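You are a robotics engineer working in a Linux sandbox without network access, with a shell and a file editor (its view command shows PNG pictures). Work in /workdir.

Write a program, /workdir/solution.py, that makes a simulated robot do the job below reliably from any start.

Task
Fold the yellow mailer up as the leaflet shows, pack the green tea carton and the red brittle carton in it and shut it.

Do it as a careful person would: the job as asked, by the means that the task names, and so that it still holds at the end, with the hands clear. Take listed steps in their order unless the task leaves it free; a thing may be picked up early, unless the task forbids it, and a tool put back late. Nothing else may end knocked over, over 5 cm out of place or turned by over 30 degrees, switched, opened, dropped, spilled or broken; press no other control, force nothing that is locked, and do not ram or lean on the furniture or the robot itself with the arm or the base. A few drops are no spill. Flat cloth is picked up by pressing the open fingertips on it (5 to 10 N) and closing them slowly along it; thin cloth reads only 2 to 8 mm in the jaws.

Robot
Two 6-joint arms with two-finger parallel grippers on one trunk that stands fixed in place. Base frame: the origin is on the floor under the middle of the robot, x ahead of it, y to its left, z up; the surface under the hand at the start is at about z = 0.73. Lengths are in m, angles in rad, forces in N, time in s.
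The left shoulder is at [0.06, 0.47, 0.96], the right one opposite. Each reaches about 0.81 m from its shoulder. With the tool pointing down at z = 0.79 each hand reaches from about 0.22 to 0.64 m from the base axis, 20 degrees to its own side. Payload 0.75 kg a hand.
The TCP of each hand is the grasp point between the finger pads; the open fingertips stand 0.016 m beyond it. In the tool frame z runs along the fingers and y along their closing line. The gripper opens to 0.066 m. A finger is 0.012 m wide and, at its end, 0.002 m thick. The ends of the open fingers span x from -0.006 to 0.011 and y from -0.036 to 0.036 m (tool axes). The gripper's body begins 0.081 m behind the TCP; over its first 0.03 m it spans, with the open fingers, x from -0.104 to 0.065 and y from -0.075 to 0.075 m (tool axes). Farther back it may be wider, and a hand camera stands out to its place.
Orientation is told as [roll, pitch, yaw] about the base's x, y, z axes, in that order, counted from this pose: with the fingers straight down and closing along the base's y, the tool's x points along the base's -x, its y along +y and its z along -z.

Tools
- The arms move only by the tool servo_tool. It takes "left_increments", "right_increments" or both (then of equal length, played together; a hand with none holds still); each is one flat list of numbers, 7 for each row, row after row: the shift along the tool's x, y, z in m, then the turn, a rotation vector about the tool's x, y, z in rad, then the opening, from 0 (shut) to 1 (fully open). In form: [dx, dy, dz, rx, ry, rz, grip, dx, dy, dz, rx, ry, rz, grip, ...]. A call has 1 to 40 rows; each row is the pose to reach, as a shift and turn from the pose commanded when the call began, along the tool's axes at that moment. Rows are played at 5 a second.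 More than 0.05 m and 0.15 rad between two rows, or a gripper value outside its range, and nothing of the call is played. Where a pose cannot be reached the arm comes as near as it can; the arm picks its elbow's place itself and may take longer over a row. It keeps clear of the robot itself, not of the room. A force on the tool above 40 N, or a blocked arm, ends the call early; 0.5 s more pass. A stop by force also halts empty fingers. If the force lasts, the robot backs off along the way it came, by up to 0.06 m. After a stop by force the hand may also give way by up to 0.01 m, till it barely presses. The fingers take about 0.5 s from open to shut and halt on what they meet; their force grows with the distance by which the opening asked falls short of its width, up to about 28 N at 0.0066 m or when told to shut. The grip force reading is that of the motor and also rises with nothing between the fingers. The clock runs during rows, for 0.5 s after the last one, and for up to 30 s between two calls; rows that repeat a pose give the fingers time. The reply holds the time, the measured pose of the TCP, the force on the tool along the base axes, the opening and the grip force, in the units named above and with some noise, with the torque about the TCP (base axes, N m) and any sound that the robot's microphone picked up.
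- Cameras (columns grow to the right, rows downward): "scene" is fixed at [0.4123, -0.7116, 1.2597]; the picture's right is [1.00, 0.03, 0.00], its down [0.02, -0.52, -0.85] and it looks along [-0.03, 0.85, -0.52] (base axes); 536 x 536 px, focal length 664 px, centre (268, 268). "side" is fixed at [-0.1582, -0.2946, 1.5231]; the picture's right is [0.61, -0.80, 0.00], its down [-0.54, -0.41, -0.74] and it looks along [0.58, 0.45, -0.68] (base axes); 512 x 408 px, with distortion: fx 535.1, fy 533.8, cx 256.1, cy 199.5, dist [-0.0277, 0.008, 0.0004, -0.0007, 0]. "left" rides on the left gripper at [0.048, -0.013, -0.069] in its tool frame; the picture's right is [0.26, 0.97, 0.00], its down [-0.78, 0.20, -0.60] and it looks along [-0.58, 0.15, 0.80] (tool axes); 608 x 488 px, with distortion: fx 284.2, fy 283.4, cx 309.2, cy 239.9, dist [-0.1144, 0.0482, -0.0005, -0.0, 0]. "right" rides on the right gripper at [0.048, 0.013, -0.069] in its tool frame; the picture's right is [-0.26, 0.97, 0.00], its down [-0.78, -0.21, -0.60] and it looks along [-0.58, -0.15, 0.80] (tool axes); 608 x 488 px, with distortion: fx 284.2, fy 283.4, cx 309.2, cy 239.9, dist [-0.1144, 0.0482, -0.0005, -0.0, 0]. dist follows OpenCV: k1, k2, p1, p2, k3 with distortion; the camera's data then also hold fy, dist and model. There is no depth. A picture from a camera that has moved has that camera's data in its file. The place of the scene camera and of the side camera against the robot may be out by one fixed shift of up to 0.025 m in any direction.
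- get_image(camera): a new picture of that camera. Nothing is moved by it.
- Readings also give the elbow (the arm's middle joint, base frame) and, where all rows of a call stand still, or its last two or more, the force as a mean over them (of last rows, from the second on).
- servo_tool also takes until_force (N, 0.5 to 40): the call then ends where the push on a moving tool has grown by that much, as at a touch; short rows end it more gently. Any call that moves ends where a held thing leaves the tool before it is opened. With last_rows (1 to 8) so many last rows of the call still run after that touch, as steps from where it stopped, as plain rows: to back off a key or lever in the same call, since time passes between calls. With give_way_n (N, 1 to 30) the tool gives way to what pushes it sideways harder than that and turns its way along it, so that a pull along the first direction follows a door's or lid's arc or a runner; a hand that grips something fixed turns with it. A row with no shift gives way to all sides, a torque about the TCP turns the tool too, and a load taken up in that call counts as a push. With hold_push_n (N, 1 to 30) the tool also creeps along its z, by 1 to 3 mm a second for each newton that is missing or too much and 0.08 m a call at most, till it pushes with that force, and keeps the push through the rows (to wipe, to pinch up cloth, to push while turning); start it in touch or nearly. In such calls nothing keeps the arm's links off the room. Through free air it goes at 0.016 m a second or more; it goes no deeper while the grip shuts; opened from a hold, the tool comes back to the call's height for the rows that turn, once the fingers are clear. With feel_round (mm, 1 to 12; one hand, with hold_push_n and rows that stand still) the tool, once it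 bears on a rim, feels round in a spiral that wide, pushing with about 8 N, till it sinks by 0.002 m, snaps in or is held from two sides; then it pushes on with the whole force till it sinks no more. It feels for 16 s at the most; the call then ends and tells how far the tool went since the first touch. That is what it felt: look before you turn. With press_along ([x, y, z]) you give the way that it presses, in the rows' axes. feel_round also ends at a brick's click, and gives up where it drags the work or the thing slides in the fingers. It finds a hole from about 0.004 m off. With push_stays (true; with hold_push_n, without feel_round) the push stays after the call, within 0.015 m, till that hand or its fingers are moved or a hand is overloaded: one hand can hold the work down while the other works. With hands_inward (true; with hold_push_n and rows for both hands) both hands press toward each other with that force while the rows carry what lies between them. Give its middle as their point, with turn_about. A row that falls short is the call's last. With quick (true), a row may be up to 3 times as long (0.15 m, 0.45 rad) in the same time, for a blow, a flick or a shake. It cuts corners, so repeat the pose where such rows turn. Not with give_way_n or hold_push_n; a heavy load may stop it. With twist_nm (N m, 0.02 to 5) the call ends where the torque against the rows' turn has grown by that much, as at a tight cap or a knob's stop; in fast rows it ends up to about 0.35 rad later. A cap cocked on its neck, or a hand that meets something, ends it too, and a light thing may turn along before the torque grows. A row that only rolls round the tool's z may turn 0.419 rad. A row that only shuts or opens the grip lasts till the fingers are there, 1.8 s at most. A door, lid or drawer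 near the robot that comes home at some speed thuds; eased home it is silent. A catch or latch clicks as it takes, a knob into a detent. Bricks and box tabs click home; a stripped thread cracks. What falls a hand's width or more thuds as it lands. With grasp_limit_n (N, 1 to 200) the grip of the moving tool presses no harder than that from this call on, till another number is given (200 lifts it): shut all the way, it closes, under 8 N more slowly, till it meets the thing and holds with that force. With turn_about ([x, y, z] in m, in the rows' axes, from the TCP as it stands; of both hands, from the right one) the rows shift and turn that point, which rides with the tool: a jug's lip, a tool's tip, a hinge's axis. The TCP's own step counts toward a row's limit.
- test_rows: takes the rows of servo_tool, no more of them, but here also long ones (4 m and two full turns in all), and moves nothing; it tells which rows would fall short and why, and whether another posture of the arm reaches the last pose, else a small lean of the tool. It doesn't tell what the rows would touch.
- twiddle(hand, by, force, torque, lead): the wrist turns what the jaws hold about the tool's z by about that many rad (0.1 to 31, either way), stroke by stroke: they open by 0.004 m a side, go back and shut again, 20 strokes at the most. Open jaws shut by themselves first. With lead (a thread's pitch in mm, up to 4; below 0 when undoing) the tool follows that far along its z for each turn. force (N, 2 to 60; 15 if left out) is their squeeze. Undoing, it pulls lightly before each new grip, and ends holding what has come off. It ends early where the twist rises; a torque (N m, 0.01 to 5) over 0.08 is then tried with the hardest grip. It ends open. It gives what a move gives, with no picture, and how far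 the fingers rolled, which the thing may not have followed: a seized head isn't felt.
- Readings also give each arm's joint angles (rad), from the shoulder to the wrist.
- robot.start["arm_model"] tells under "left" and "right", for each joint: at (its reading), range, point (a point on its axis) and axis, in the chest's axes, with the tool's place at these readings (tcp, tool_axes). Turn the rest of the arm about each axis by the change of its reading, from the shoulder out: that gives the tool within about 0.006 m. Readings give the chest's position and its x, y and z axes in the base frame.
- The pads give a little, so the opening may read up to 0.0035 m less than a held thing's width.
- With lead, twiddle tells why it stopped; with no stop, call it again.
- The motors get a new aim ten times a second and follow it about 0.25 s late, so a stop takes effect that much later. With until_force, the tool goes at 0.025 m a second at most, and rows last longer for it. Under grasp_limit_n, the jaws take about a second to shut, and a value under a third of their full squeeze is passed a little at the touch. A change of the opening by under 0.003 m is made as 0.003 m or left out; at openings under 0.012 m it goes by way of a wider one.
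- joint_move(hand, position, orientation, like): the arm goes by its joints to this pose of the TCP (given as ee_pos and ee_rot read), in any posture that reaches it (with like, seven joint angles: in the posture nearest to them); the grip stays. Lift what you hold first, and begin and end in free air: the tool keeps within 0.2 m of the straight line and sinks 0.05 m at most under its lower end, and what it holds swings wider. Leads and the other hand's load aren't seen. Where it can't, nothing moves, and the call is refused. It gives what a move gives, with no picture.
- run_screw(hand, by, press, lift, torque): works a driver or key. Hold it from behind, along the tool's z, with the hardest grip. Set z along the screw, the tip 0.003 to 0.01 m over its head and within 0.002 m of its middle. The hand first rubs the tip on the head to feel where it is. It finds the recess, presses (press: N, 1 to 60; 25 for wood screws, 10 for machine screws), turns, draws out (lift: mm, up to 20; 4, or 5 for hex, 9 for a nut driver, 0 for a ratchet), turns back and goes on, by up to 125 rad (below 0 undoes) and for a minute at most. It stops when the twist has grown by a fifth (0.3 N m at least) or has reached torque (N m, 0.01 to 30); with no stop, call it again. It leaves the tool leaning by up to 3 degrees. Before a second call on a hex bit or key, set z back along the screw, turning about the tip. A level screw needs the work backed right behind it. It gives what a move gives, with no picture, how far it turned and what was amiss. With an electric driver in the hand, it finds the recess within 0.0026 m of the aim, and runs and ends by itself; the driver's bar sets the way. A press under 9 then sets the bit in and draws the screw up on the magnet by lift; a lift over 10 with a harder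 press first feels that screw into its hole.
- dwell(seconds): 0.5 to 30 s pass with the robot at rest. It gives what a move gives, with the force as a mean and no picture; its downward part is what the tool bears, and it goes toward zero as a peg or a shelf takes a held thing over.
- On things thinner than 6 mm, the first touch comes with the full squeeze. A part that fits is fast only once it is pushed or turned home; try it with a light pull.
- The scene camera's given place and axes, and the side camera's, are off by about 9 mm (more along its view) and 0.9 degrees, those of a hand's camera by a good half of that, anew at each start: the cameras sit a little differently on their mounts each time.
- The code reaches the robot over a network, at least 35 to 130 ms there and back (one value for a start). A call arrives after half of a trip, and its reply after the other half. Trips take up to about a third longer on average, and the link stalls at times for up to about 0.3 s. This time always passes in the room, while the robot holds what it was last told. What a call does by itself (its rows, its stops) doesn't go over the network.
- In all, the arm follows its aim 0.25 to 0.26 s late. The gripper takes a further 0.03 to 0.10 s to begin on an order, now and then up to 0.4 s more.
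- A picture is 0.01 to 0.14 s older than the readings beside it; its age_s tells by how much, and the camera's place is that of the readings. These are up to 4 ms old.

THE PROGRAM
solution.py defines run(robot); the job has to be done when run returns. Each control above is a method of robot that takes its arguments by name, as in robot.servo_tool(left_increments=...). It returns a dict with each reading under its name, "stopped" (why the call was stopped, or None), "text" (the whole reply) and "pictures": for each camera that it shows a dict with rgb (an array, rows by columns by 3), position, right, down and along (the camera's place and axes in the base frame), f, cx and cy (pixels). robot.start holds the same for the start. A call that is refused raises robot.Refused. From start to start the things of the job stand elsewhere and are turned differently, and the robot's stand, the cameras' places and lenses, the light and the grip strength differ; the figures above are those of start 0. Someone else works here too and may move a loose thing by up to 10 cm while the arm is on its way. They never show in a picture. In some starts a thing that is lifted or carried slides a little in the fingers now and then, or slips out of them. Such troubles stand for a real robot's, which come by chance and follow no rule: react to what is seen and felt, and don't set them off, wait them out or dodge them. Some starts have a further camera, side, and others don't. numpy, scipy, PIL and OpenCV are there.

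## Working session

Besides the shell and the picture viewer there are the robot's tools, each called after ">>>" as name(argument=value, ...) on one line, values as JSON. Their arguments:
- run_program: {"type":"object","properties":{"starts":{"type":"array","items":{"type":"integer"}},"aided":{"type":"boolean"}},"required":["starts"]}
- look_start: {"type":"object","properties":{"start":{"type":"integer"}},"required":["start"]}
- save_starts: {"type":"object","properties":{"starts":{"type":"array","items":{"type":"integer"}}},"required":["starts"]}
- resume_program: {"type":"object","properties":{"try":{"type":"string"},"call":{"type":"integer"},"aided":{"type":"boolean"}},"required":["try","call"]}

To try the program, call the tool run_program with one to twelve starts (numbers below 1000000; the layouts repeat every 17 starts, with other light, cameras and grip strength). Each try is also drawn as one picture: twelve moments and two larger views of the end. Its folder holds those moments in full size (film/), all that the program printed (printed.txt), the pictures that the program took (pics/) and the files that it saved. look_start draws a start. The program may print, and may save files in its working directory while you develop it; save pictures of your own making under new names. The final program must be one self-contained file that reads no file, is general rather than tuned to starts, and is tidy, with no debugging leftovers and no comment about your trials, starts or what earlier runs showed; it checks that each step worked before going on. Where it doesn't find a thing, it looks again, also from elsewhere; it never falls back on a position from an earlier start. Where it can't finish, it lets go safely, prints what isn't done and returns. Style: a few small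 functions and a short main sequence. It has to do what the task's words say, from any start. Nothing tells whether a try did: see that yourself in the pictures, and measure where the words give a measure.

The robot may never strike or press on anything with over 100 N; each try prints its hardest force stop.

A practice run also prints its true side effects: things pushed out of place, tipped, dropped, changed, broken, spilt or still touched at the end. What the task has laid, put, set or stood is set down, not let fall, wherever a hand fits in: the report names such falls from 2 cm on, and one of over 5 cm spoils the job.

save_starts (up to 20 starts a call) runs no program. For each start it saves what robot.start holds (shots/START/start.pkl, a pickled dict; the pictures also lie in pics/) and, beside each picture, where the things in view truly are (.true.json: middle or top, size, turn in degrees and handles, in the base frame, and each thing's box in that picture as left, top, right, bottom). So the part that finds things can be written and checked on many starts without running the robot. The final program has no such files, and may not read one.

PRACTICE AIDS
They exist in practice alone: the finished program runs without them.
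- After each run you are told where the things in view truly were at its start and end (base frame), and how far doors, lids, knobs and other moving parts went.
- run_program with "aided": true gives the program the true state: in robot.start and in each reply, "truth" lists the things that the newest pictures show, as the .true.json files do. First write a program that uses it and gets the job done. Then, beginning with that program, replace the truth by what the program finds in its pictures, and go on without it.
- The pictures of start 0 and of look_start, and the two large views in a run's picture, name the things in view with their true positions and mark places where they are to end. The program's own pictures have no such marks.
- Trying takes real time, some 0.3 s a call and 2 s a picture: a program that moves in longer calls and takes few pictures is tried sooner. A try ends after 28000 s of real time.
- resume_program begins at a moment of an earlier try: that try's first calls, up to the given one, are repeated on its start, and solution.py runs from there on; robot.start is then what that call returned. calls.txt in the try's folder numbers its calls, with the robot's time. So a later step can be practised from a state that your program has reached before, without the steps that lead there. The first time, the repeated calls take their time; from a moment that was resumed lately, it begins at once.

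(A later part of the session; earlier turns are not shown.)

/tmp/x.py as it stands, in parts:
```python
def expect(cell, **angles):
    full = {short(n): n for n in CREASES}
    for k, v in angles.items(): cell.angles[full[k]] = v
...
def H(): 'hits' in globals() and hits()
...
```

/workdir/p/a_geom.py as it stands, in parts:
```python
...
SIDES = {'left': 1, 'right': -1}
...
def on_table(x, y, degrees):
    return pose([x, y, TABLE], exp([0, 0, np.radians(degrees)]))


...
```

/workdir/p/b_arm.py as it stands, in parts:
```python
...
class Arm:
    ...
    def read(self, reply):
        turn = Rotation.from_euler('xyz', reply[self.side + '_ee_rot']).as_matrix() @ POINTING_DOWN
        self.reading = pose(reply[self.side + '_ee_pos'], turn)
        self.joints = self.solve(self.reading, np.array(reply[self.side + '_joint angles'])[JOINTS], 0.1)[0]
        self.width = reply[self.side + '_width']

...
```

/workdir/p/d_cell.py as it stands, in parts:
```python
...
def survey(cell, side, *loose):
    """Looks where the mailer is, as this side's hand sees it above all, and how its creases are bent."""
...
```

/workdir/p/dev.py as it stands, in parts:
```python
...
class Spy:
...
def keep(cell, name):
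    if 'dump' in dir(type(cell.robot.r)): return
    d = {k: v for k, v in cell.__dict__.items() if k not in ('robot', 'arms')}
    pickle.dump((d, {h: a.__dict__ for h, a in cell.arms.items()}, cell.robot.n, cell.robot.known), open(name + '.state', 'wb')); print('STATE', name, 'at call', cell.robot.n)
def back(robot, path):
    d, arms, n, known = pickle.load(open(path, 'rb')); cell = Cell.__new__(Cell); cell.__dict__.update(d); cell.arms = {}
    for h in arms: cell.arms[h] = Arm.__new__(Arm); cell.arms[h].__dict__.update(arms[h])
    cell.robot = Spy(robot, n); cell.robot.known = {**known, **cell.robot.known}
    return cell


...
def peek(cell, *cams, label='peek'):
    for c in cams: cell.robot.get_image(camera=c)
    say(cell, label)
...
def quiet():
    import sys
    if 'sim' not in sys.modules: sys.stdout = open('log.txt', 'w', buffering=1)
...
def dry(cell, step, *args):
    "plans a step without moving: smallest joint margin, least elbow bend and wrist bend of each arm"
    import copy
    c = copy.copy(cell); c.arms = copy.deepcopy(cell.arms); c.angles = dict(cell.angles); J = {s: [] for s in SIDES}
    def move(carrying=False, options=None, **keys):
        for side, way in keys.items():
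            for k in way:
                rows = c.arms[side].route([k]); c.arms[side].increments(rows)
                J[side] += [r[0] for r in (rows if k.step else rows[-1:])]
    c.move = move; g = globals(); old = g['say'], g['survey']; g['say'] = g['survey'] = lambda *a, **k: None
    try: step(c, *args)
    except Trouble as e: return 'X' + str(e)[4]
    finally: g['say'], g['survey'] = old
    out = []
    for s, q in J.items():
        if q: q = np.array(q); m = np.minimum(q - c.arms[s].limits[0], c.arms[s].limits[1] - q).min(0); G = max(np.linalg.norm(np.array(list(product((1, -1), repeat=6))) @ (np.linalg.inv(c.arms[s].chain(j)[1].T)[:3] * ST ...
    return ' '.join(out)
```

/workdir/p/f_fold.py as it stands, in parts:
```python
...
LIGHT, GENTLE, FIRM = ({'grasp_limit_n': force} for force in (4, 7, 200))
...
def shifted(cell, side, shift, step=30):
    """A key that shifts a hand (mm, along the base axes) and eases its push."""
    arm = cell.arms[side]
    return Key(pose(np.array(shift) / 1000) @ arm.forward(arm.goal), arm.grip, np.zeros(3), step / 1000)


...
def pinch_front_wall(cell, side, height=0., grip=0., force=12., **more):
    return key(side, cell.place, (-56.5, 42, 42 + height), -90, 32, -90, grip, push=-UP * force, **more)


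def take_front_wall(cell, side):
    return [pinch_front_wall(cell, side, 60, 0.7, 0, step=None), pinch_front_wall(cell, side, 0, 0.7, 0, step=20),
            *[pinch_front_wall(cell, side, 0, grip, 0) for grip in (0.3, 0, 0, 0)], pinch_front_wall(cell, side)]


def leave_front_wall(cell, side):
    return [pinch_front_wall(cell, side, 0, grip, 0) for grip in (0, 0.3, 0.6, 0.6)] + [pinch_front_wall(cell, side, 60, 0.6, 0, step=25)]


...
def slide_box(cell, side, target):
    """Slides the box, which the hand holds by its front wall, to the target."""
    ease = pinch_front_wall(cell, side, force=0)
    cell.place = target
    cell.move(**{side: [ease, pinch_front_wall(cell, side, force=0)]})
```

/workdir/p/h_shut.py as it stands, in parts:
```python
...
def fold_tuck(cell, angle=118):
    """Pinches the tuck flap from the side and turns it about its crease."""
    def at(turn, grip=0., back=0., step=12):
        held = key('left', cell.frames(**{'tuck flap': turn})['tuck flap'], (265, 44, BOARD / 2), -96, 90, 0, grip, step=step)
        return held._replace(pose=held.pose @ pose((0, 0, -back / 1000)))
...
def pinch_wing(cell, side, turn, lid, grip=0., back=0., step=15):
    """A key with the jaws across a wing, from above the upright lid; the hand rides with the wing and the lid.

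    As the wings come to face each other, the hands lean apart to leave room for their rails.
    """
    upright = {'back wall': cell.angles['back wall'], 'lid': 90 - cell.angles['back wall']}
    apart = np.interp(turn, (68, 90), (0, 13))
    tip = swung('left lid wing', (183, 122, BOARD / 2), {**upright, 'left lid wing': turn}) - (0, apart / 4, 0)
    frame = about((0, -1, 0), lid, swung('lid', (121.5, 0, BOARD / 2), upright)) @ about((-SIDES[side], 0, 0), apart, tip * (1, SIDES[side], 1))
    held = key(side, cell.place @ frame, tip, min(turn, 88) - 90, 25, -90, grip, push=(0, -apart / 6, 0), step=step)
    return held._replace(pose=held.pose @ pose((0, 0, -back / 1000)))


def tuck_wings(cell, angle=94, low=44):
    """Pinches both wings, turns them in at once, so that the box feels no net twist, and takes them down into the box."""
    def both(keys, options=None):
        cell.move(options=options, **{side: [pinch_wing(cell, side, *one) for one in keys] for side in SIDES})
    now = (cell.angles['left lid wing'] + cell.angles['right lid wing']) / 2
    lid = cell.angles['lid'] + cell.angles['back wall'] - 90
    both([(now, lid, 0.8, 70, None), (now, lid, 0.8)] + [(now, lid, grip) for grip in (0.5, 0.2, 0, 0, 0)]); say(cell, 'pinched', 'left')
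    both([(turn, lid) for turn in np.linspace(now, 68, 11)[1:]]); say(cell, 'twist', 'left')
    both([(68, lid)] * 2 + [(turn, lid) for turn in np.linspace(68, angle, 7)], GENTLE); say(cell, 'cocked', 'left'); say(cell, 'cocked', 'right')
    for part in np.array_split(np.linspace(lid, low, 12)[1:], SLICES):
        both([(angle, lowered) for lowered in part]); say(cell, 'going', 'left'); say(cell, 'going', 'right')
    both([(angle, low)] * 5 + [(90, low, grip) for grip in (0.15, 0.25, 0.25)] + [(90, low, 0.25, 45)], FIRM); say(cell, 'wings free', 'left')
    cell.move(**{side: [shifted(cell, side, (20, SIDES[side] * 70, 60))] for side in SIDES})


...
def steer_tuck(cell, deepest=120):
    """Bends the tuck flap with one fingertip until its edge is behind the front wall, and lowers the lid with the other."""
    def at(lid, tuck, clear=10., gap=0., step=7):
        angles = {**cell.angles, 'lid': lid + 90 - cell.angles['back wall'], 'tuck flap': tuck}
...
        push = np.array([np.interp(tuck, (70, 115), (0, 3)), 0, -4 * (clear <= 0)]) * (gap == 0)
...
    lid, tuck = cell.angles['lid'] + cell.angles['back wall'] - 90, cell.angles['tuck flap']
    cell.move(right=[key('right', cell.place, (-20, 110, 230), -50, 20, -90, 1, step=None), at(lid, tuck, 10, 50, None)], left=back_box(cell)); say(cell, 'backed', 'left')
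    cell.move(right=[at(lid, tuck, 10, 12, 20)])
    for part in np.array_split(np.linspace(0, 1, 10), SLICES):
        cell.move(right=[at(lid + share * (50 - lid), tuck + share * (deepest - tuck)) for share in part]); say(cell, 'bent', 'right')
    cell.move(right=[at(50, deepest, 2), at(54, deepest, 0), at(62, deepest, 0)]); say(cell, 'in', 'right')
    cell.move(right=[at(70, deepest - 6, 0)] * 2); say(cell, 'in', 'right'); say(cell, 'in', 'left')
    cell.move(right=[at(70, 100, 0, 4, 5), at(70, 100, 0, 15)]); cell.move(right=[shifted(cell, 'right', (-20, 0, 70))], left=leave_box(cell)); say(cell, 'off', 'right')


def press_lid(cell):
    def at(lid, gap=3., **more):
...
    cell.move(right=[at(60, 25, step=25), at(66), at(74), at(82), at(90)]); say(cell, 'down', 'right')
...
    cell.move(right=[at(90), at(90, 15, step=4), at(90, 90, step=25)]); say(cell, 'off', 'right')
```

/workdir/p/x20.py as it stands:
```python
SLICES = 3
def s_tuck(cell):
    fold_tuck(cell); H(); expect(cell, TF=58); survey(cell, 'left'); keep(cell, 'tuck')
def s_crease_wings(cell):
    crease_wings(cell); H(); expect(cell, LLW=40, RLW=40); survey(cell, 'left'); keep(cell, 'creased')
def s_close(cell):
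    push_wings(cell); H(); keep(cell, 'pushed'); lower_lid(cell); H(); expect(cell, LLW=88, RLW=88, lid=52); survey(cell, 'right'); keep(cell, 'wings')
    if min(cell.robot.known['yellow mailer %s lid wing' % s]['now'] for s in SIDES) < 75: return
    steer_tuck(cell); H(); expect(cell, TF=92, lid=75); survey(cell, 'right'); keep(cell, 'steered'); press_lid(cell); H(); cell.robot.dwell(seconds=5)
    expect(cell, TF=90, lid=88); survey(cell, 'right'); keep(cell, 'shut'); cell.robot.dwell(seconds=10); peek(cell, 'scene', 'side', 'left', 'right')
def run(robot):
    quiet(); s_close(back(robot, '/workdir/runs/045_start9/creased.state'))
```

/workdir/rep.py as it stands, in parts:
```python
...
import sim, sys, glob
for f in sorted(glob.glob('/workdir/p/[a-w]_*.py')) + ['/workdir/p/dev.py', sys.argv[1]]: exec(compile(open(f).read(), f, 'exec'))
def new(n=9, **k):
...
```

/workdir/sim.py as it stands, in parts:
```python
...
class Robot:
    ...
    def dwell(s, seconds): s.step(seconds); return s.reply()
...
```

View /workdir/v/s.png

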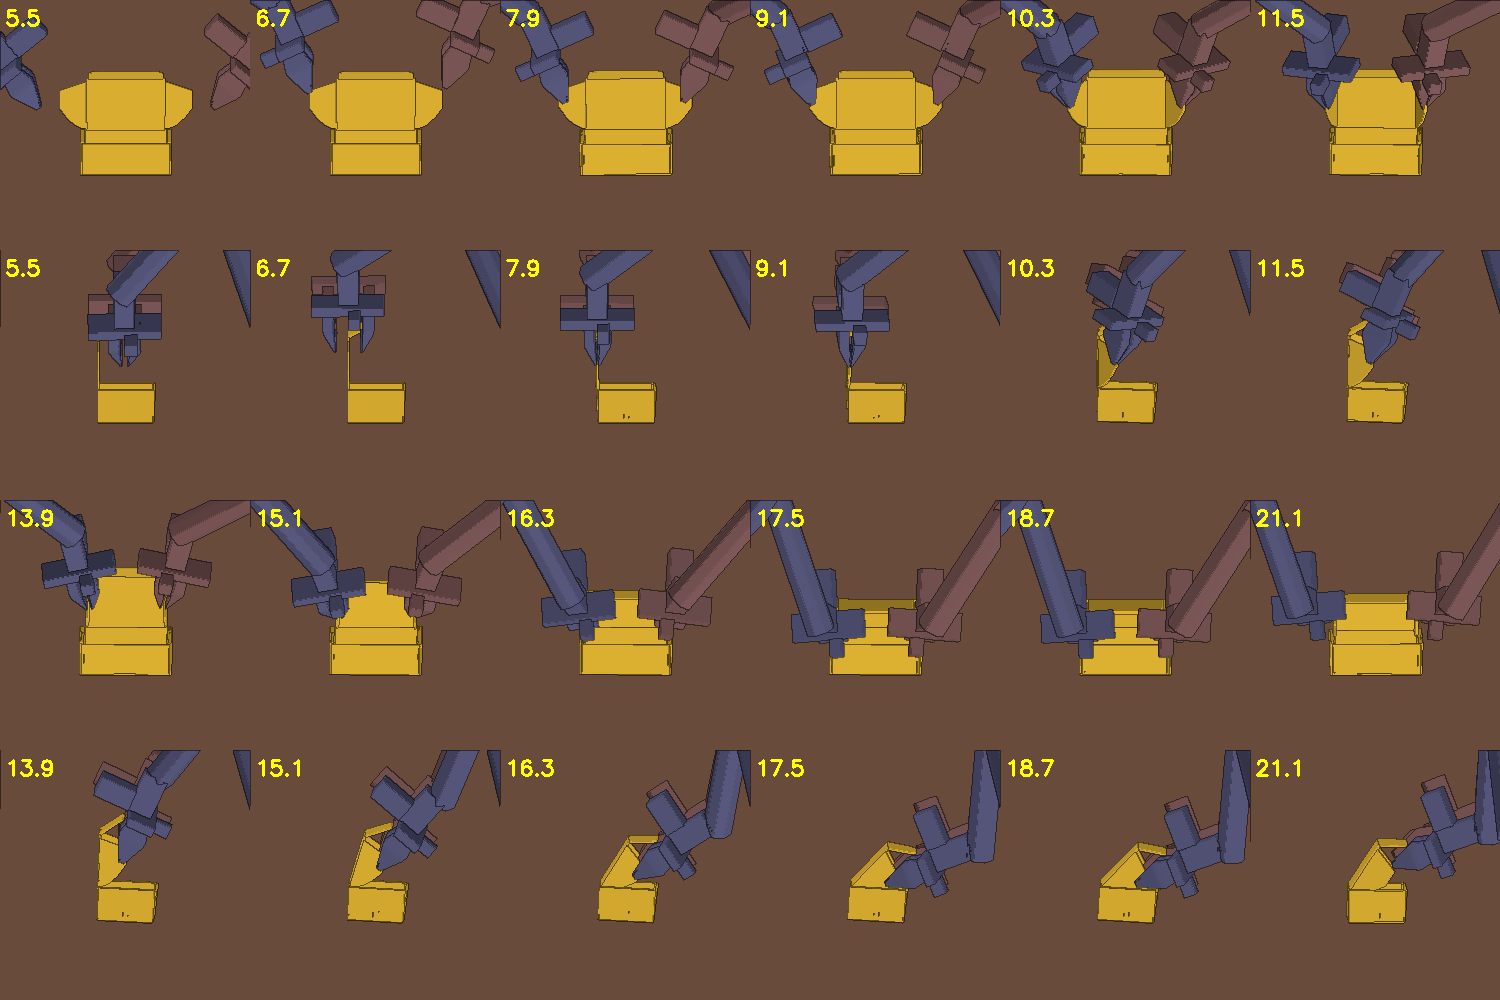

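```bash
cd /workdir && python3 - <<'EOF'
s = open('p/h_shut.py').read()
s = s.replace("push=(0, -apart / 6, 0), step=step)", "push=(0, -apart / 6 * (grip == 0), 0), step=step)")
s = s.replace("""[(90, low, grip) for grip in (0.15, 0.25, 0.25)] + [(90, low, 0.25, 45)], FIRM)""", """[(88, low, 0.15), (84, low, 0.3), (84, low, 0.3), (84, low, 0.3, 32)], FIRM)""")
s = s.replace("(20, SIDES[side] * 70, 60)", "(0, SIDES[side] * 70, 40)")
s = s.replace("def at(lid, tuck, clear=10., gap=0., step=7)", "def at(lid, tuck, clear=4., gap=0., step=7)").replace("share * (50 - lid)", "share * (46 - lid)").replace("at(50, deepest, 2), at(54, deepest, 0)", "at(48, deepest, 2), at(54, deepest, 0)")
open('p/h_shut.py', 'w').write(s)
s = open('p/dev.py').read()
s = s.replace("    out = []\n    for s, q in J.items():", "    out = []; dry.J = J\n    for s, q in J.items():")
open('p/dev.py', 'w').write(s)
EOF
cat p/x13.py p/x20.py > /tmp/x.py; python3 rep.py /tmp/x.py "
load('tuck'); use_truth(cell)
for x in (.34, .36, .38):
  for y in (.02, .05, .08):
    cell.place = on_table(x, y, 0); print(x, y, dry(cell, tuck_wings))
cell.place = on_table(.36, .05, 0); dry(cell, tuck_wings)
for s in SIDES: print((np.array(dry.J[s])[::6]*57.3).round().astype(int))
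"
```

```text
0.34 0.02 l7j5 16N r14j5 17N
0.34 0.05 l3j5 17N r19j5 17N
0.34 0.08 Xl
0.36 0.02 l8j5 16N r14j5 17N
0.36 0.05 l3j5 17N r20j5 18N
0.36 0.08 Xl
0.38 0.02 l8j5 17N r15j5 18N
0.38 0.05 l3j5 17N r20j5 19N
0.38 0.08 Xl
[[  27   13  101   27   58  -76]
 [  30   21  102   30   48  -78]
 [  33   17  108   27   39  -62]
 [  46   13  114   -9   28   18]
 [  51   15  112  -23   32   51]
 [  54   15  115  -37   26   85]
 [  67   22  127 -102   41  154]
 [  73   34  128 -113   62  171]
 [  73   34  128 -111   62  165]
 [  75   17  147 -111   63  167]]
[[  38   23   86   23   58  -62]
 [  41   31   86   25   50  -63]
 [  44   27   92   20   42  -46]
 [  55   26   94  -13   37   28]
 [  59   28   91  -22   42   56]
 [  62   28   93  -32   37   85]
 [  72   33  105  -84   43  137]
 [  77   42  105 -101   59  154]
 [  77   42  106 -100   60  149]
 [  79   25  126 -100   62  153]]
```

```bash
cd /workdir && sed -i 's/min(turn, 88) - 90, 25/min(turn, 81) - 90, 25/; s/np.interp(turn, (68, 90), (0, 13))/np.interp(turn, (68, 90), (0, 11))/; s/- (0, apart \/ 4, 0)/- (0, apart \/ 3, 0)/' p/h_shut.py && cat > p/x20.py <<'EOF'
SLICES = 3
def s_tuck(cell):
    fold_tuck(cell); H(); expect(cell, TF=58); survey(cell, 'left'); keep(cell, 'tuck')
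def s_place(cell):
    cell.move(left=take_front_wall(cell, 'left')); slide_box(cell, 'left', on_table(.358, .03, 0)); cell.move(left=leave_front_wall(cell, 'left')[:-1] + [pinch_front_wall(cell, 'left', 32, .6, 0)]); cell.move(left=[shifted(cell, 'left', (-10, 110, 10))]); survey(cell, 'left'); H(); keep(cell, 'placed')
def s_wings(cell):
    tuck_wings(cell); H(); expect(cell, LLW=87, RLW=87, lid=38); survey(cell, 'right'); keep(cell, 'wings')
def s_close(cell):
    if min(cell.robot.known['yellow mailer %s lid wing' % s]['now'] for s in SIDES) < 75: return
    steer_tuck(cell); H(); expect(cell, TF=92, lid=75); survey(cell, 'right'); keep(cell, 'steered'); press_lid(cell); H(); cell.robot.dwell(seconds=5)
    expect(cell, TF=90, lid=88); survey(cell, 'right'); keep(cell, 'shut'); cell.robot.dwell(seconds=10); peek(cell, 'scene', 'side', 'left', 'right')
def run(robot):
    quiet(); cell = back(robot, '/workdir/runs/044_start9/tuck.state'); s_place(cell); s_wings(cell); s_close(cell)
EOF
cat p/x13.py p/x20.py > /tmp/x.py; python3 rep.py /tmp/x.py "
load('tuck'); use_truth(cell); P = cell.place
for y in (.0, .03, .06): cell.place = on_table(.358, y, 0); print(y, dry(cell, tuck_wings))
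cell.place = P; s_place(cell); s_wings(cell); save('wings'); s_close(cell)
" | cut -c1-170
```

```text
0.0 l17j5 17N r17j5 17N
0.03 l12j5 17N r22j5 17N
0.06 l7j5 18N r26j5 18N
8   SEE 166 0.73 355,27,0 moved -3,-3,0 vs -1,0,0 TF 66(63)
   HITS l.rail/TF ~3mm FW/l.p f 24
9 t17 pinched err 0,5,-3 w1 F -2,5,6 | 354,29 0 | FW 86 BW 86 TF 61 LFE 89 LBE 89 LOW 89 LWT 90 LIW 90 RFE 89 RBE 89 ROW 89 RWT 90 RIW 90
10 t20 twist err 1,2,0 w2 F -8,14,4 | 365,26 2 tilt 3 | LLW 67 RLW 69
11 t22 cocked err 2,5,-1 w8 F -6,13,2 | 368,24 2 tilt 3 | LLW 85 RLW 90
11 t22 cocked err 1,-6,-4 w8 F -8,-16,2 | 368,24 2 tilt 3 | 
12 t24 going err 3,4,0 w8 F 2,4,10 | 370,24 2 tilt 4 | lid 15
12 t24 going err 3,-6,-3 w8 F 2,-4,7 | 370,24 2 tilt 4 | 
13 t25 going err 3,4,0 w8 F 2,3,11 | 370,23 1 tilt 3 | BW 91 lid 28
13 t25 going err 3,-6,-3 w8 F 2,-3,7 | 370,23 1 tilt 3 | 
14 t26 going err 3,2,2 w9 F -1,12,14 | 369,24 1 tilt 4 | lid 39 LLW 87
14 t26 going err 3,-6,-3 w8 F -1,-15,10 | 369,24 1 tilt 4 | 
15 t29 wings free err 0,0,0 w20 F 4,-9,-11 | 363,26 0 | lid 33 RLW 86
   HITS RLW/r.p f 39 RLW/r.f 34 LLW/l.p f 42 LLW/l.f 36 TF/l.f 0
20   SEE 118 0.68 360,26,0 moved 6,-2,0 vs -2,0,0 FW 83(86) BW 92 lid 32 TF 61
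22 t43 backed err 0,0,0 w-2 F 17,-8,-9 | 359,25 0 | lid 17 LLW 49 RLW 50
24 t46 bent err 6,4,15 w66 F 1,-1,15 | 355,29 0 | BW 86 lid 26 TF 63
25 t47 bent err 19,4,28 w61 F 12,12,10 | 353,29 -0 | BW 82 TF 78
26 t48 bent err 13,6,27 w59 F 7,8,12 | 353,30 -1 | lid 31 TF 87 LLW 46 RLW 47
27 t50 in err 10,10,34 w59 F -4,-8,32 | 353,34 -1 | lid 43 LLW 32 RLW 31
28 t51 in err 11,11,40 w59 F -7,-12,35 | 354,35 -1 | lid 46 TF 85 LLW 30 RLW 29
28 t51 in err 4,2,2 w-2 F 15,-6,-8 | 354,35 -1 | 
30 t55 off err 1,-1,0 w66 F 1,0,-8 | 324,29 5 tilt 7 | lid 29 TF 63 LLW 43 RLW 43
   HITS l.block/LLW 1 lid/r.f 6 TF/r.f 0 l.rail/LLW 4 BW/l.f 6 lid/r.p f 36 TF/r.p f 27 lid/l.f 0 r.cam/TF 1
34   SEE 22 0.38 320,30,5 moved -41,5,6 vs -4,1,0 FW 81(86) BW 94(83) lid 81(29) TF 90(63) LLW 86(43) RLW 86(43)
35 t58 down err 10,13,30 w2 F -3,-7,25 | 347,15 4 | BW 86 lid 94 TF -83 LWT 95 LIW 85 LLW -25 RWT 95 RIW 85 RLW -25
36 t65 pressed err 12,7,19 w2 F 1,-3,21 | 353,10 4 | FW 84 BW 91 lid 90 LLW -35 RLW -35
37 t67 off err -1,0,-1 w1 F 1,0,-8 | 316,0 5 tilt 1 | BW 89 lid 53 TF -48 LLW -16 RLW -16
   HITS lid/r.p f 28 TF/r.p f 51 lid/r.f 19 r.cam/TF ~7mm TF/r.f 25
42   SEE 61 0.45 309,2,6 moved -11,-28,0 vs -3,0,0 BW 97(87) lid 77(50) TF 94(-46) LIW 90(86) LLW 86(-16) RLW 86(-16)
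47 t67 peek  | 309,14 6 tilt 6 | BW 87 TF -46 RWT 92 RIW 88
   HITS r.cam/TF 1 TF/r.p f 7
```

```bash
cd /workdir; ls; ls p; wc -l p/*.py; cat mkp; cat p/h_shut.py
```

```text
__pycache__
an1.py
an2.py
an3.py
an4.py
an5.py
an6.py
an7.py
an8.py
clear.py
fits.pkl
flat.py
geo.py
last
lib.py
mk
mkp
mont.py
p
pics
rep.py
runs
shots
sim.py
solution.py
src
start0
t1.py
t2.py
t3.py
t4.py
t5.py
t6.py
t7.py
v
a_geom.py
b_arm.py
c_see.py
d_cell.py
dev.py
f_fold.py
g_pack.py
h_shut.py
x1.py
x10.py
x11.py
x12.py
x13.py
x14.py
x15.py
x16.py
x17.py
x18.py
x19.py
x2.py
x20.py
x3.py
x4.py
x5.py
x6.py
x7.py
x8.py
x9.py
  125 p/a_geom.py
  140 p/b_arm.py
  283 p/c_see.py
  143 p/d_cell.py
  104 p/dev.py
  260 p/f_fold.py
  101 p/g_pack.py
  101 p/h_shut.py
   24 p/x1.py
   22 p/x10.py
   21 p/x11.py
   35 p/x12.py
   52 p/x13.py
    7 p/x14.py
   28 p/x15.py
   17 p/x16.py
   29 p/x17.py
   26 p/x18.py
    2 p/x19.py
   17 p/x2.py
   13 p/x20.py
   22 p/x3.py
   31 p/x4.py
   20 p/x5.py
   36 p/x6.py
   32 p/x7.py
    7 p/x8.py
    9 p/x9.py
 1707 total
#!/bin/bash
cd /workdir; cat p/[a-w]_*.py p/dev.py "$@" > solution.py; python3 -m py_compile solution.py; date


# ---------------------------------------------------------------- shutting



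def behind_box(cell, x=0., y=0., **more):
    """A key with the back of the shut left fingers flat along the back wall."""
    tip = swung('back wall', (96, 8, -3), cell.angles) + (x, y, y / 3)
    return key('left', cell.place, tip, -114.6, 70, -99, **more)


def back_box(cell):
    """Keys that put the left fingers behind the box."""
    return [behind_box(cell, 25, 130, step=None), behind_box(cell, 14, 10, step=25), behind_box(cell, step=6)]


def leave_box(cell):
    return [behind_box(cell, 14, 10, step=8), behind_box(cell, 25, 130, step=25)]


def pinch_lid(cell, y, grip, step=12):
    """A key for the right hand, from the side, with the jaws across the upright lid."""
    return key('right', cell.place, swung('lid', (186, y, BOARD / 2), cell.angles), -90, 66, -90, grip, step=step)


def fold_tuck(cell, angle=118):
    """Pinches the tuck flap from the side and turns it about its crease."""
    def at(turn, grip=0., back=0., step=12):
        held = key('left', cell.frames(**{'tuck flap': turn})['tuck flap'], (265, 44, BOARD / 2), -96, 90, 0, grip, step=step)
        return held._replace(pose=held.pose @ pose((0, 0, -back / 1000)))
    now = cell.angles['tuck flap']
    cell.move(left=[at(now, 1, 70, None), at(now, 1, step=20)], right=[pinch_lid(cell, 175, 0.9, None), pinch_lid(cell, 64, 0.9, 20)]); say(cell, 'astride', 'right')
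    shut = (0.6, 0.3, 0, 0, 0)
    cell.move(left=[at(now, grip) for grip in shut], right=[pinch_lid(cell, 64, grip) for grip in shut]); say(cell, 'pinched', 'left')
    for part in np.array_split(np.linspace(now, angle, 12)[1:], SLICES):
        cell.move(left=[at(turn) for turn in part]); say(cell, 'twist', 'left')
    way = [at(angle)] * 8 + [at(turn) for turn in np.linspace(angle, angle / 2, 6)]
    cell.move(left=way + [at(angle / 2, grip) for grip in (0.3, 0.6, 0.6)] + [at(angle / 2, 0.6, 80, 25)]); say(cell, 'tuck free', 'left')
    cell.move(right=[pinch_lid(cell, 64, grip) for grip in (0.3, 0.7, 0.7)] + [pinch_lid(cell, 175, 0.7, 25)]); say(cell, 'lid free', 'right')


def pinch_wing(cell, side, turn, lid, grip=0., back=0., step=15):
    """A key with the jaws across a wing, from above the upright lid; the hand rides with the wing and the lid.

    As the wings come to face each other, the hands lean apart to leave room for their rails.
    """
    upright = {'back wall': cell.angles['back wall'], 'lid': 90 - cell.angles['back wall']}
    apart = np.interp(turn, (68, 90), (0, 11))
    tip = swung('left lid wing', (183, 122, BOARD / 2), {**upright, 'left lid wing': turn}) - (0, apart / 3, 0)
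    frame = about((0, -1, 0), lid, swung('lid', (121.5, 0, BOARD / 2), upright)) @ about((-SIDES[side], 0, 0), apart, tip * (1, SIDES[side], 1))
    held = key(side, cell.place @ frame, tip, min(turn, 81) - 90, 25, -90, grip, push=(0, -apart / 6 * (grip == 0), 0), step=step)
    return held._replace(pose=held.pose @ pose((0, 0, -back / 1000)))


def tuck_wings(cell, angle=94, low=44):
    """Pinches both wings, turns them in at once, so that the box feels no net twist, and takes them down into the box."""
    def both(keys, options=None):
        cell.move(options=options, **{side: [pinch_wing(cell, side, *one) for one in keys] for side in SIDES})
    now = (cell.angles['left lid wing'] + cell.angles['right lid wing']) / 2
    lid = cell.angles['lid'] + cell.angles['back wall'] - 90
    both([(now, lid, 0.8, 70, None), (now, lid, 0.8)] + [(now, lid, grip) for grip in (0.5, 0.2, 0, 0, 0)]); say(cell, 'pinched', 'left')
    both([(turn, lid) for turn in np.linspace(now, 68, 11)[1:]]); say(cell, 'twist', 'left')
    both([(68, lid)] * 2 + [(turn, lid) for turn in np.linspace(68, angle, 7)], GENTLE); say(cell, 'cocked', 'left'); say(cell, 'cocked', 'right')
    for part in np.array_split(np.linspace(lid, low, 12)[1:], SLICES):
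        both([(angle, lowered) for lowered in part]); say(cell, 'going', 'left'); say(cell, 'going', 'right')
    both([(angle, low)] * 5 + [(88, low, 0.15), (84, low, 0.3), (84, low, 0.3), (84, low, 0.3, 32)], FIRM); say(cell, 'wings free', 'left')
    cell.move(**{side: [shifted(cell, side, (0, SIDES[side] * 70, 40))] for side in SIDES})


def over_box(cell, tip, tilt, width=0., push=(0, 0, 0), step=8):
    """A key for the right hand from above, with the jaws along x and the front fingertip at a place."""
    frame = cell.place @ pose(tip / 1000) @ about((0, -1, 0), tilt)
    held = key('right', frame, (width / 2, 0, 2), -90, 32, -90, width / 66, step=step)
    return held._replace(push=cell.place[:3, :3] @ push)


def steer_tuck(cell, deepest=120):
    """Bends the tuck flap with one fingertip until its edge is behind the front wall, and lowers the lid with the other."""
    def at(lid, tuck, clear=4., gap=0., step=7):
        angles = {**cell.angles, 'lid': lid + 90 - cell.angles['back wall'], 'tuck flap': tuck}
        front = swung('tuck flap', (np.interp(lid, (55, 70), (272, 266)), 28, -gap), angles)
        x, _, z = swung('lid', (193, 28, -clear - gap), angles) - front
        push = np.array([np.interp(tuck, (70, 115), (0, 3)), 0, -4 * (clear <= 0)]) * (gap == 0)
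        return over_box(cell, front, max(0, np.degrees(np.arctan2(z, x))), min(66, np.hypot(x, z)), push, step)
    lid, tuck = cell.angles['lid'] + cell.angles['back wall'] - 90, cell.angles['tuck flap']
    cell.move(right=[key('right', cell.place, (-20, 110, 230), -50, 20, -90, 1, step=None), at(lid, tuck, 10, 50, None)], left=back_box(cell)); say(cell, 'backed', 'left')
    cell.move(right=[at(lid, tuck, 10, 12, 20)])
    for part in np.array_split(np.linspace(0, 1, 10), SLICES):
        cell.move(right=[at(lid + share * (46 - lid), tuck + share * (deepest - tuck)) for share in part]); say(cell, 'bent', 'right')
    cell.move(right=[at(48, deepest, 2), at(54, deepest, 0), at(62, deepest, 0)]); say(cell, 'in', 'right')
    cell.move(right=[at(70, deepest - 6, 0)] * 2); say(cell, 'in', 'right'); say(cell, 'in', 'left')
    cell.move(right=[at(70, 100, 0, 4, 5), at(70, 100, 0, 15)]); cell.move(right=[shifted(cell, 'right', (-20, 0, 70))], left=leave_box(cell)); say(cell, 'off', 'right')


def press_lid(cell):
    def at(lid, gap=3., **more):
        return over_box(cell, swung('lid', (212, 0, -gap), {**cell.angles, 'lid': lid + 90 - cell.angles['back wall']}), 5, **more)
    cell.move(right=[at(60, 25, step=25), at(66), at(74), at(82), at(90)]); say(cell, 'down', 'right')
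    cell.move(right=[at(90, push=-UP * 4)] * 30); say(cell, 'pressed', 'right')
    cell.move(right=[at(90), at(90, 15, step=4), at(90, 90, step=25)]); say(cell, 'off', 'right')
```

```bash
cd /workdir; cat p/a_geom.py p/b_arm.py
```

```text
"""Folds the yellow mailer, packs the two cartons in it and shuts it.

The mailer's frame has its origin under the middle of the floor panel, x toward the lid and y to
the left. Places on the mailer are given in mm and degrees for its left half and mirrored for the right.
"""
import re
from collections import namedtuple
from contextlib import suppress
from itertools import product

import cv2
import numpy as np
from scipy.optimize import least_squares
from scipy.spatial.transform import Rotation

TABLE = 0.73
BOARD = 2.6
OPENING = 0.066
SIDES = {'left': 1, 'right': -1}
OTHER = {'left': 'right', 'right': 'left'}


class Trouble(Exception):
    """A step did not work out."""


# ---------------------------------------------------------------- geometry

def exp(vector):
    return cv2.Rodrigues(np.asarray(vector, float))[0]


def log(matrix):
    return Rotation.from_matrix(matrix).as_rotvec()


def pose(place=(0, 0, 0), turn=np.eye(3)):
    result = np.eye(4)
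    result[:3, :3], result[:3, 3] = turn, place
    return result


def inv(frame):
    return pose(-frame[:3, :3].T @ frame[:3, 3], frame[:3, :3].T)


def apply(frame, points):
    return np.asarray(points) @ frame[:3, :3].T + frame[:3, 3]


def gap(a, b):
    """Shift and turn that lead from pose b to pose a."""
    return np.r_[a[:3, 3] - b[:3, 3], log(a[:3, :3] @ b[:3, :3].T)]


def moved(frame, change):
    return pose(frame[:3, 3] + change[:3], exp(change[3:]) @ frame[:3, :3])


def unit(vectors):
    return vectors / (np.linalg.norm(vectors, axis=-1, keepdims=True) + 1e-12)


def about(axis, degrees, point=(0, 0, 0)):
    """The turn about an axis through a point (mm)."""
    turn, point = exp(np.radians(degrees) * np.asarray(axis)), np.asarray(point) / 1000
    return pose(point - turn @ point, turn)


def on_table(x, y, degrees):
    return pose([x, y, TABLE], exp([0, 0, np.radians(degrees)]))


def heading(frame):
    return np.degrees(np.arctan2(frame[1, 0], frame[0, 0]))


# ---------------------------------------------------------------- the mailer

Panel = namedtuple('Panel', 'parent hinge axis outline')


def both_halves(half):
    return half + [(x, -y) for x, y in reversed(half)]


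def make_panels():
    panels = {
        'floor': Panel(None, None, None, both_halves([(-56.5, 93.2), (56.5, 93.2)])),
        'front wall': Panel('floor', (-56.5, 0), (0, 1, 0), both_halves(
            [(-110.5, 0.1), (-112, 5.3), (-115.8, 9.1), (-121, 10.5), (-121, 90), (-56.5, 90)])),
        'back wall': Panel('floor', (56.5, 0), (0, -1, 0), both_halves([(56.5, 90), (121.5, 90)])),
        'lid': Panel('back wall', (121.5, 0), (0, -1, 0), both_halves([(121.5, 82), (231.4, 82)])),
        'tuck flap': Panel('lid', (231.4, 0), (0, -1, 0), both_halves(
            [(231.4, 77.5), (269, 77.5), (279.5, 74.7), (287.2, 67), (290, 56.5)]))}
    ear = [(60, 90), (60, 138), (63, 142), (104, 142), (117, 117), (119, 90)]
    inner = [(-53.8, 165), (-51, 228.4), (-40, 228.4), (-38.5, 231), (-21, 231), (-19.5, 228.4)]
    inner += [(-x, y) for x, y in reversed(inner)]
    for side, sign in SIDES.items():
        for name, parent, outline in (
                ('front ear', 'front wall', [(-x, y) for x, y in reversed(ear)]),
                ('back ear', 'back wall', ear),
                ('outer wall', 'floor', [(-57.5, 93.2), (-57.5, 158.3), (57.5, 158.3), (57.5, 93.2)]),
                ('wall top', side + ' outer wall', [(-53.8, 158.3), (-53.8, 165), (53.8, 165), (53.8, 158.3)]),
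                ('inner wall', side + ' wall top', inner),
                ('lid wing', 'lid', [(124.6, 82), (127.5, 95), (134.6, 108), (147.8, 122), (170, 138),
                                     (205, 138), (224, 82)])):
            outline = [(x, sign * y) for x, y in outline][::sign]
            panels[f'{side} {name}'] = Panel(parent, (0, outline[0][1]), (sign, 0, 0), outline)
    return panels


PANELS = make_panels()
CREASES = list(PANELS)[1:]


def panel_frames(place, angles):
    """For each panel, the frame that takes points of the flat blank to where they are now."""
    frames = {'floor': place}
    for name in CREASES:
        parent, hinge, axis, _ = PANELS[name]
        frames[name] = frames[parent] @ about(axis, angles.get(name, 0), (*hinge, BOARD / 2))
    return frames


# ---------------------------------------------------------------- the arms

JOINTS = [0, 1, 3, 4, 5, 6]
STIFFNESS = np.array([100, 265, 227, 40, 80, 20.])
PLAY = np.array([.006, .011, .007, .003, .002, .004])
SAG = np.array([0, -.007, .002, 0, 0, 0])
POINTING_DOWN = np.diag([-1., 1., -1.])

Key = namedtuple('Key', 'pose grip push step')


def camera_pose(picture):
    axes = np.array([picture['right'], picture['down'], picture['along']]).T
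    return pose(picture['position'], Rotation.from_matrix(axes).as_matrix())


class Arm:
    """One arm's kinematics, its calibration and what it was last told."""

    def __init__(self, start, side):
        model, chest = start['arm_model'][side], np.array(start['chest position'])
        self.side = side
        self.home = np.array(model['at'])[JOINTS]
        self.limits = np.array(model['range'])[JOINTS].T + [[0.02], [-0.02]]
        self.points = np.array(model['point'])[JOINTS] + chest
        self.axes = unit(np.array(model['axis'])[JOINTS])
        self.tool = pose(model['tcp'] + chest, Rotation.from_matrix(np.array(model['tool_axes']).T).as_matrix())
        self.offsets = np.zeros(6)
        self.grip = min(1., start[side + '_width'] / OPENING)
        self.read(start)
        self.restart()
        self.mount = inv(self.reading) @ camera_pose(start['pictures'][side])

    def read(self, reply):
        turn = Rotation.from_euler('xyz', reply[self.side + '_ee_rot']).as_matrix() @ POINTING_DOWN
        self.reading = pose(reply[self.side + '_ee_pos'], turn)
        self.joints = self.solve(self.reading, np.array(reply[self.side + '_joint angles'])[JOINTS], 0.1)[0]
        self.width = reply[self.side + '_width']

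    def restart(self):
        """Takes the measured pose as the commanded one."""
        self.command, self.goal = self.reading, self.joints + self.offsets
        self.lead, self.push = np.zeros(6), np.zeros(3)

    def chain(self, joints):
        """The tool's pose and the Jacobian."""
        frame, points, axes = np.eye(4), [], []
        for point, axis, angle in zip(self.points, self.axes, joints - self.home):
            points.append(apply(frame, point))
            axes.append(frame[:3, :3] @ axis)
            turn = exp(axis * angle)
            frame = frame @ pose(point - turn @ point, turn)
        frame = frame @ self.tool
        return frame, np.r_[np.cross(axes, frame[:3, 3] - points).T, np.transpose(axes)]

    def forward(self, joints):
        return self.chain(joints)[0]

    def solve(self, target, joints, slack=0.):
        """The joints for a pose, near the given ones, and whether they reach it."""
        for _ in range(50):
            frame, jacobian = self.chain(joints)
            miss = gap(target, frame)
            if np.abs(miss).max() < 1e-5:
                return joints, True
            change = np.linalg.solve(jacobian.T @ jacobian + 1e-5 * np.eye(6), jacobian.T @ miss)
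            joints = joints + change * min(1, 0.3 / np.abs(change).max())
            joints = np.clip(joints, self.limits[0] - slack, self.limits[1] + slack)
        return joints, False

    def posture(self, target):
        """Joints for a pose with the wrist bent down, whatever the present ones are."""
        for swing, roll in product((0, SIDES[self.side] * 1.2), (0, 2, -2)):
            joints, reached = self.solve(target, np.array([0.9, 0.5, 1.2, swing, 1.2, roll]))
            if reached and abs(joints[3]) < 2.2 and joints[4] > -0.3:
                return joints
        raise Trouble(f'the {self.side} hand cannot reach {target[:3, 3].round(3)}')

    def where(self):
        return self.forward(self.joints + self.offsets)

    def route(self, keys):
        """Rows (joints, grip, push) through the keys: straight, or by the joints for a key with no step."""
        rows, joints, grip, push = [], self.goal, self.grip, self.push
        for key in keys:
            begin = self.forward(joints)
            if key.step is None:
                way = [joints, self.posture(key.pose)]
            else:
                way, change = [joints], gap(key.pose, begin)
                sizes = np.linalg.norm([change[:3] / key.step, change[3:] / 0.12, (key.push - push) / 8], axis=1)
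                count = max(1, int(np.ceil(sizes.max())))
                for part in np.outer(np.arange(1, count + 1) / count, change):
                    reached, found = self.solve(moved(begin, part), way[-1])
                    if not found:
                        raise Trouble(f'the {self.side} hand cannot reach {key.pose[:3, 3].round(3)}')
                    way.append(reached)
            way = [row for a, b in zip(way, way[1:]) for row in self.between(a, b)]
            for part, row in zip(np.arange(1, len(way) + 1) / len(way), way):
                rows.append((row, grip + part * (key.grip - grip), push + part * (key.push - push)))
            joints, grip, push = rows[-1]
        return rows

    def between(self, a, b):
        """Evenly spaced joints from a to b, close enough for the rows' limits."""
        for count in range(max(1, int(np.abs(b - a).max() / 0.2)), 200):
            way = np.linspace(a, b, count + 1)
            poses = [self.forward(joints) for joints in way]
            steps = np.array([gap(p, q) for p, q in zip(poses, poses[1:])])
            if np.linalg.norm(steps[:, :3], axis=1).max() < 0.038 and np.linalg.norm(steps[:, 3:], axis=1).max() < 0.125:
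                break
        return list(way[1:])

    def rejoin(self, rows):
        return [(joints, *rows[0][1:]) for joints in self.between(self.goal, rows[0][0])] + rows[1:]

    def increments(self, rows):
        """The rows as servo_tool takes them, led on for the joints' friction, their sag and the push."""
        numbers, origin = [], inv(self.command)
        for joints, self.grip, self.push in rows:
            self.lead = np.clip(self.lead + 3 * (joints - self.goal), -PLAY, PLAY)
            self.goal = joints
            strain = self.chain(joints)[1][:3].T @ self.push / STIFFNESS
            self.command = self.forward(joints - self.offsets + self.lead + SAG + strain)
            step = origin @ self.command
            numbers += [*step[:3, 3], *log(step[:3, :3]), np.clip(self.grip, 0, 1)]
        return [float(number) for number in numbers]


def key(side, frame, tip, toward, lean, spin=0, grip=0., finger=0, push=(0, 0, 0), step=12):
    """A pose of the hand with a fingertip at a place (mm) in a frame; mirrored for the right side.

    The fingers point down, leaning toward an azimuth. With spin 0 or 180 the jaws lie in the plane of
    the lean, and finger is 1 for the lower tip, -1 for the upper one and 0 for the middle between them.
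    """
    mirror = np.diag([1, SIDES[side], 1])
    turn = (about((0, 0, 1), toward - 90) @ about((1, 0, 0), lean))[:3, :3] @ POINTING_DOWN @ exp([0, 0, np.radians(spin)])
    point = np.array([0.003, -finger * np.cos(np.radians(spin)) * (grip * OPENING / 2 + 0.0005), 0.016])
    local = pose(mirror @ (np.array(tip) / 1000 - turn @ point), mirror @ turn @ mirror)
    return Key(frame @ local, grip, frame[:3, :3] @ mirror @ push, step and step / 1000)
```

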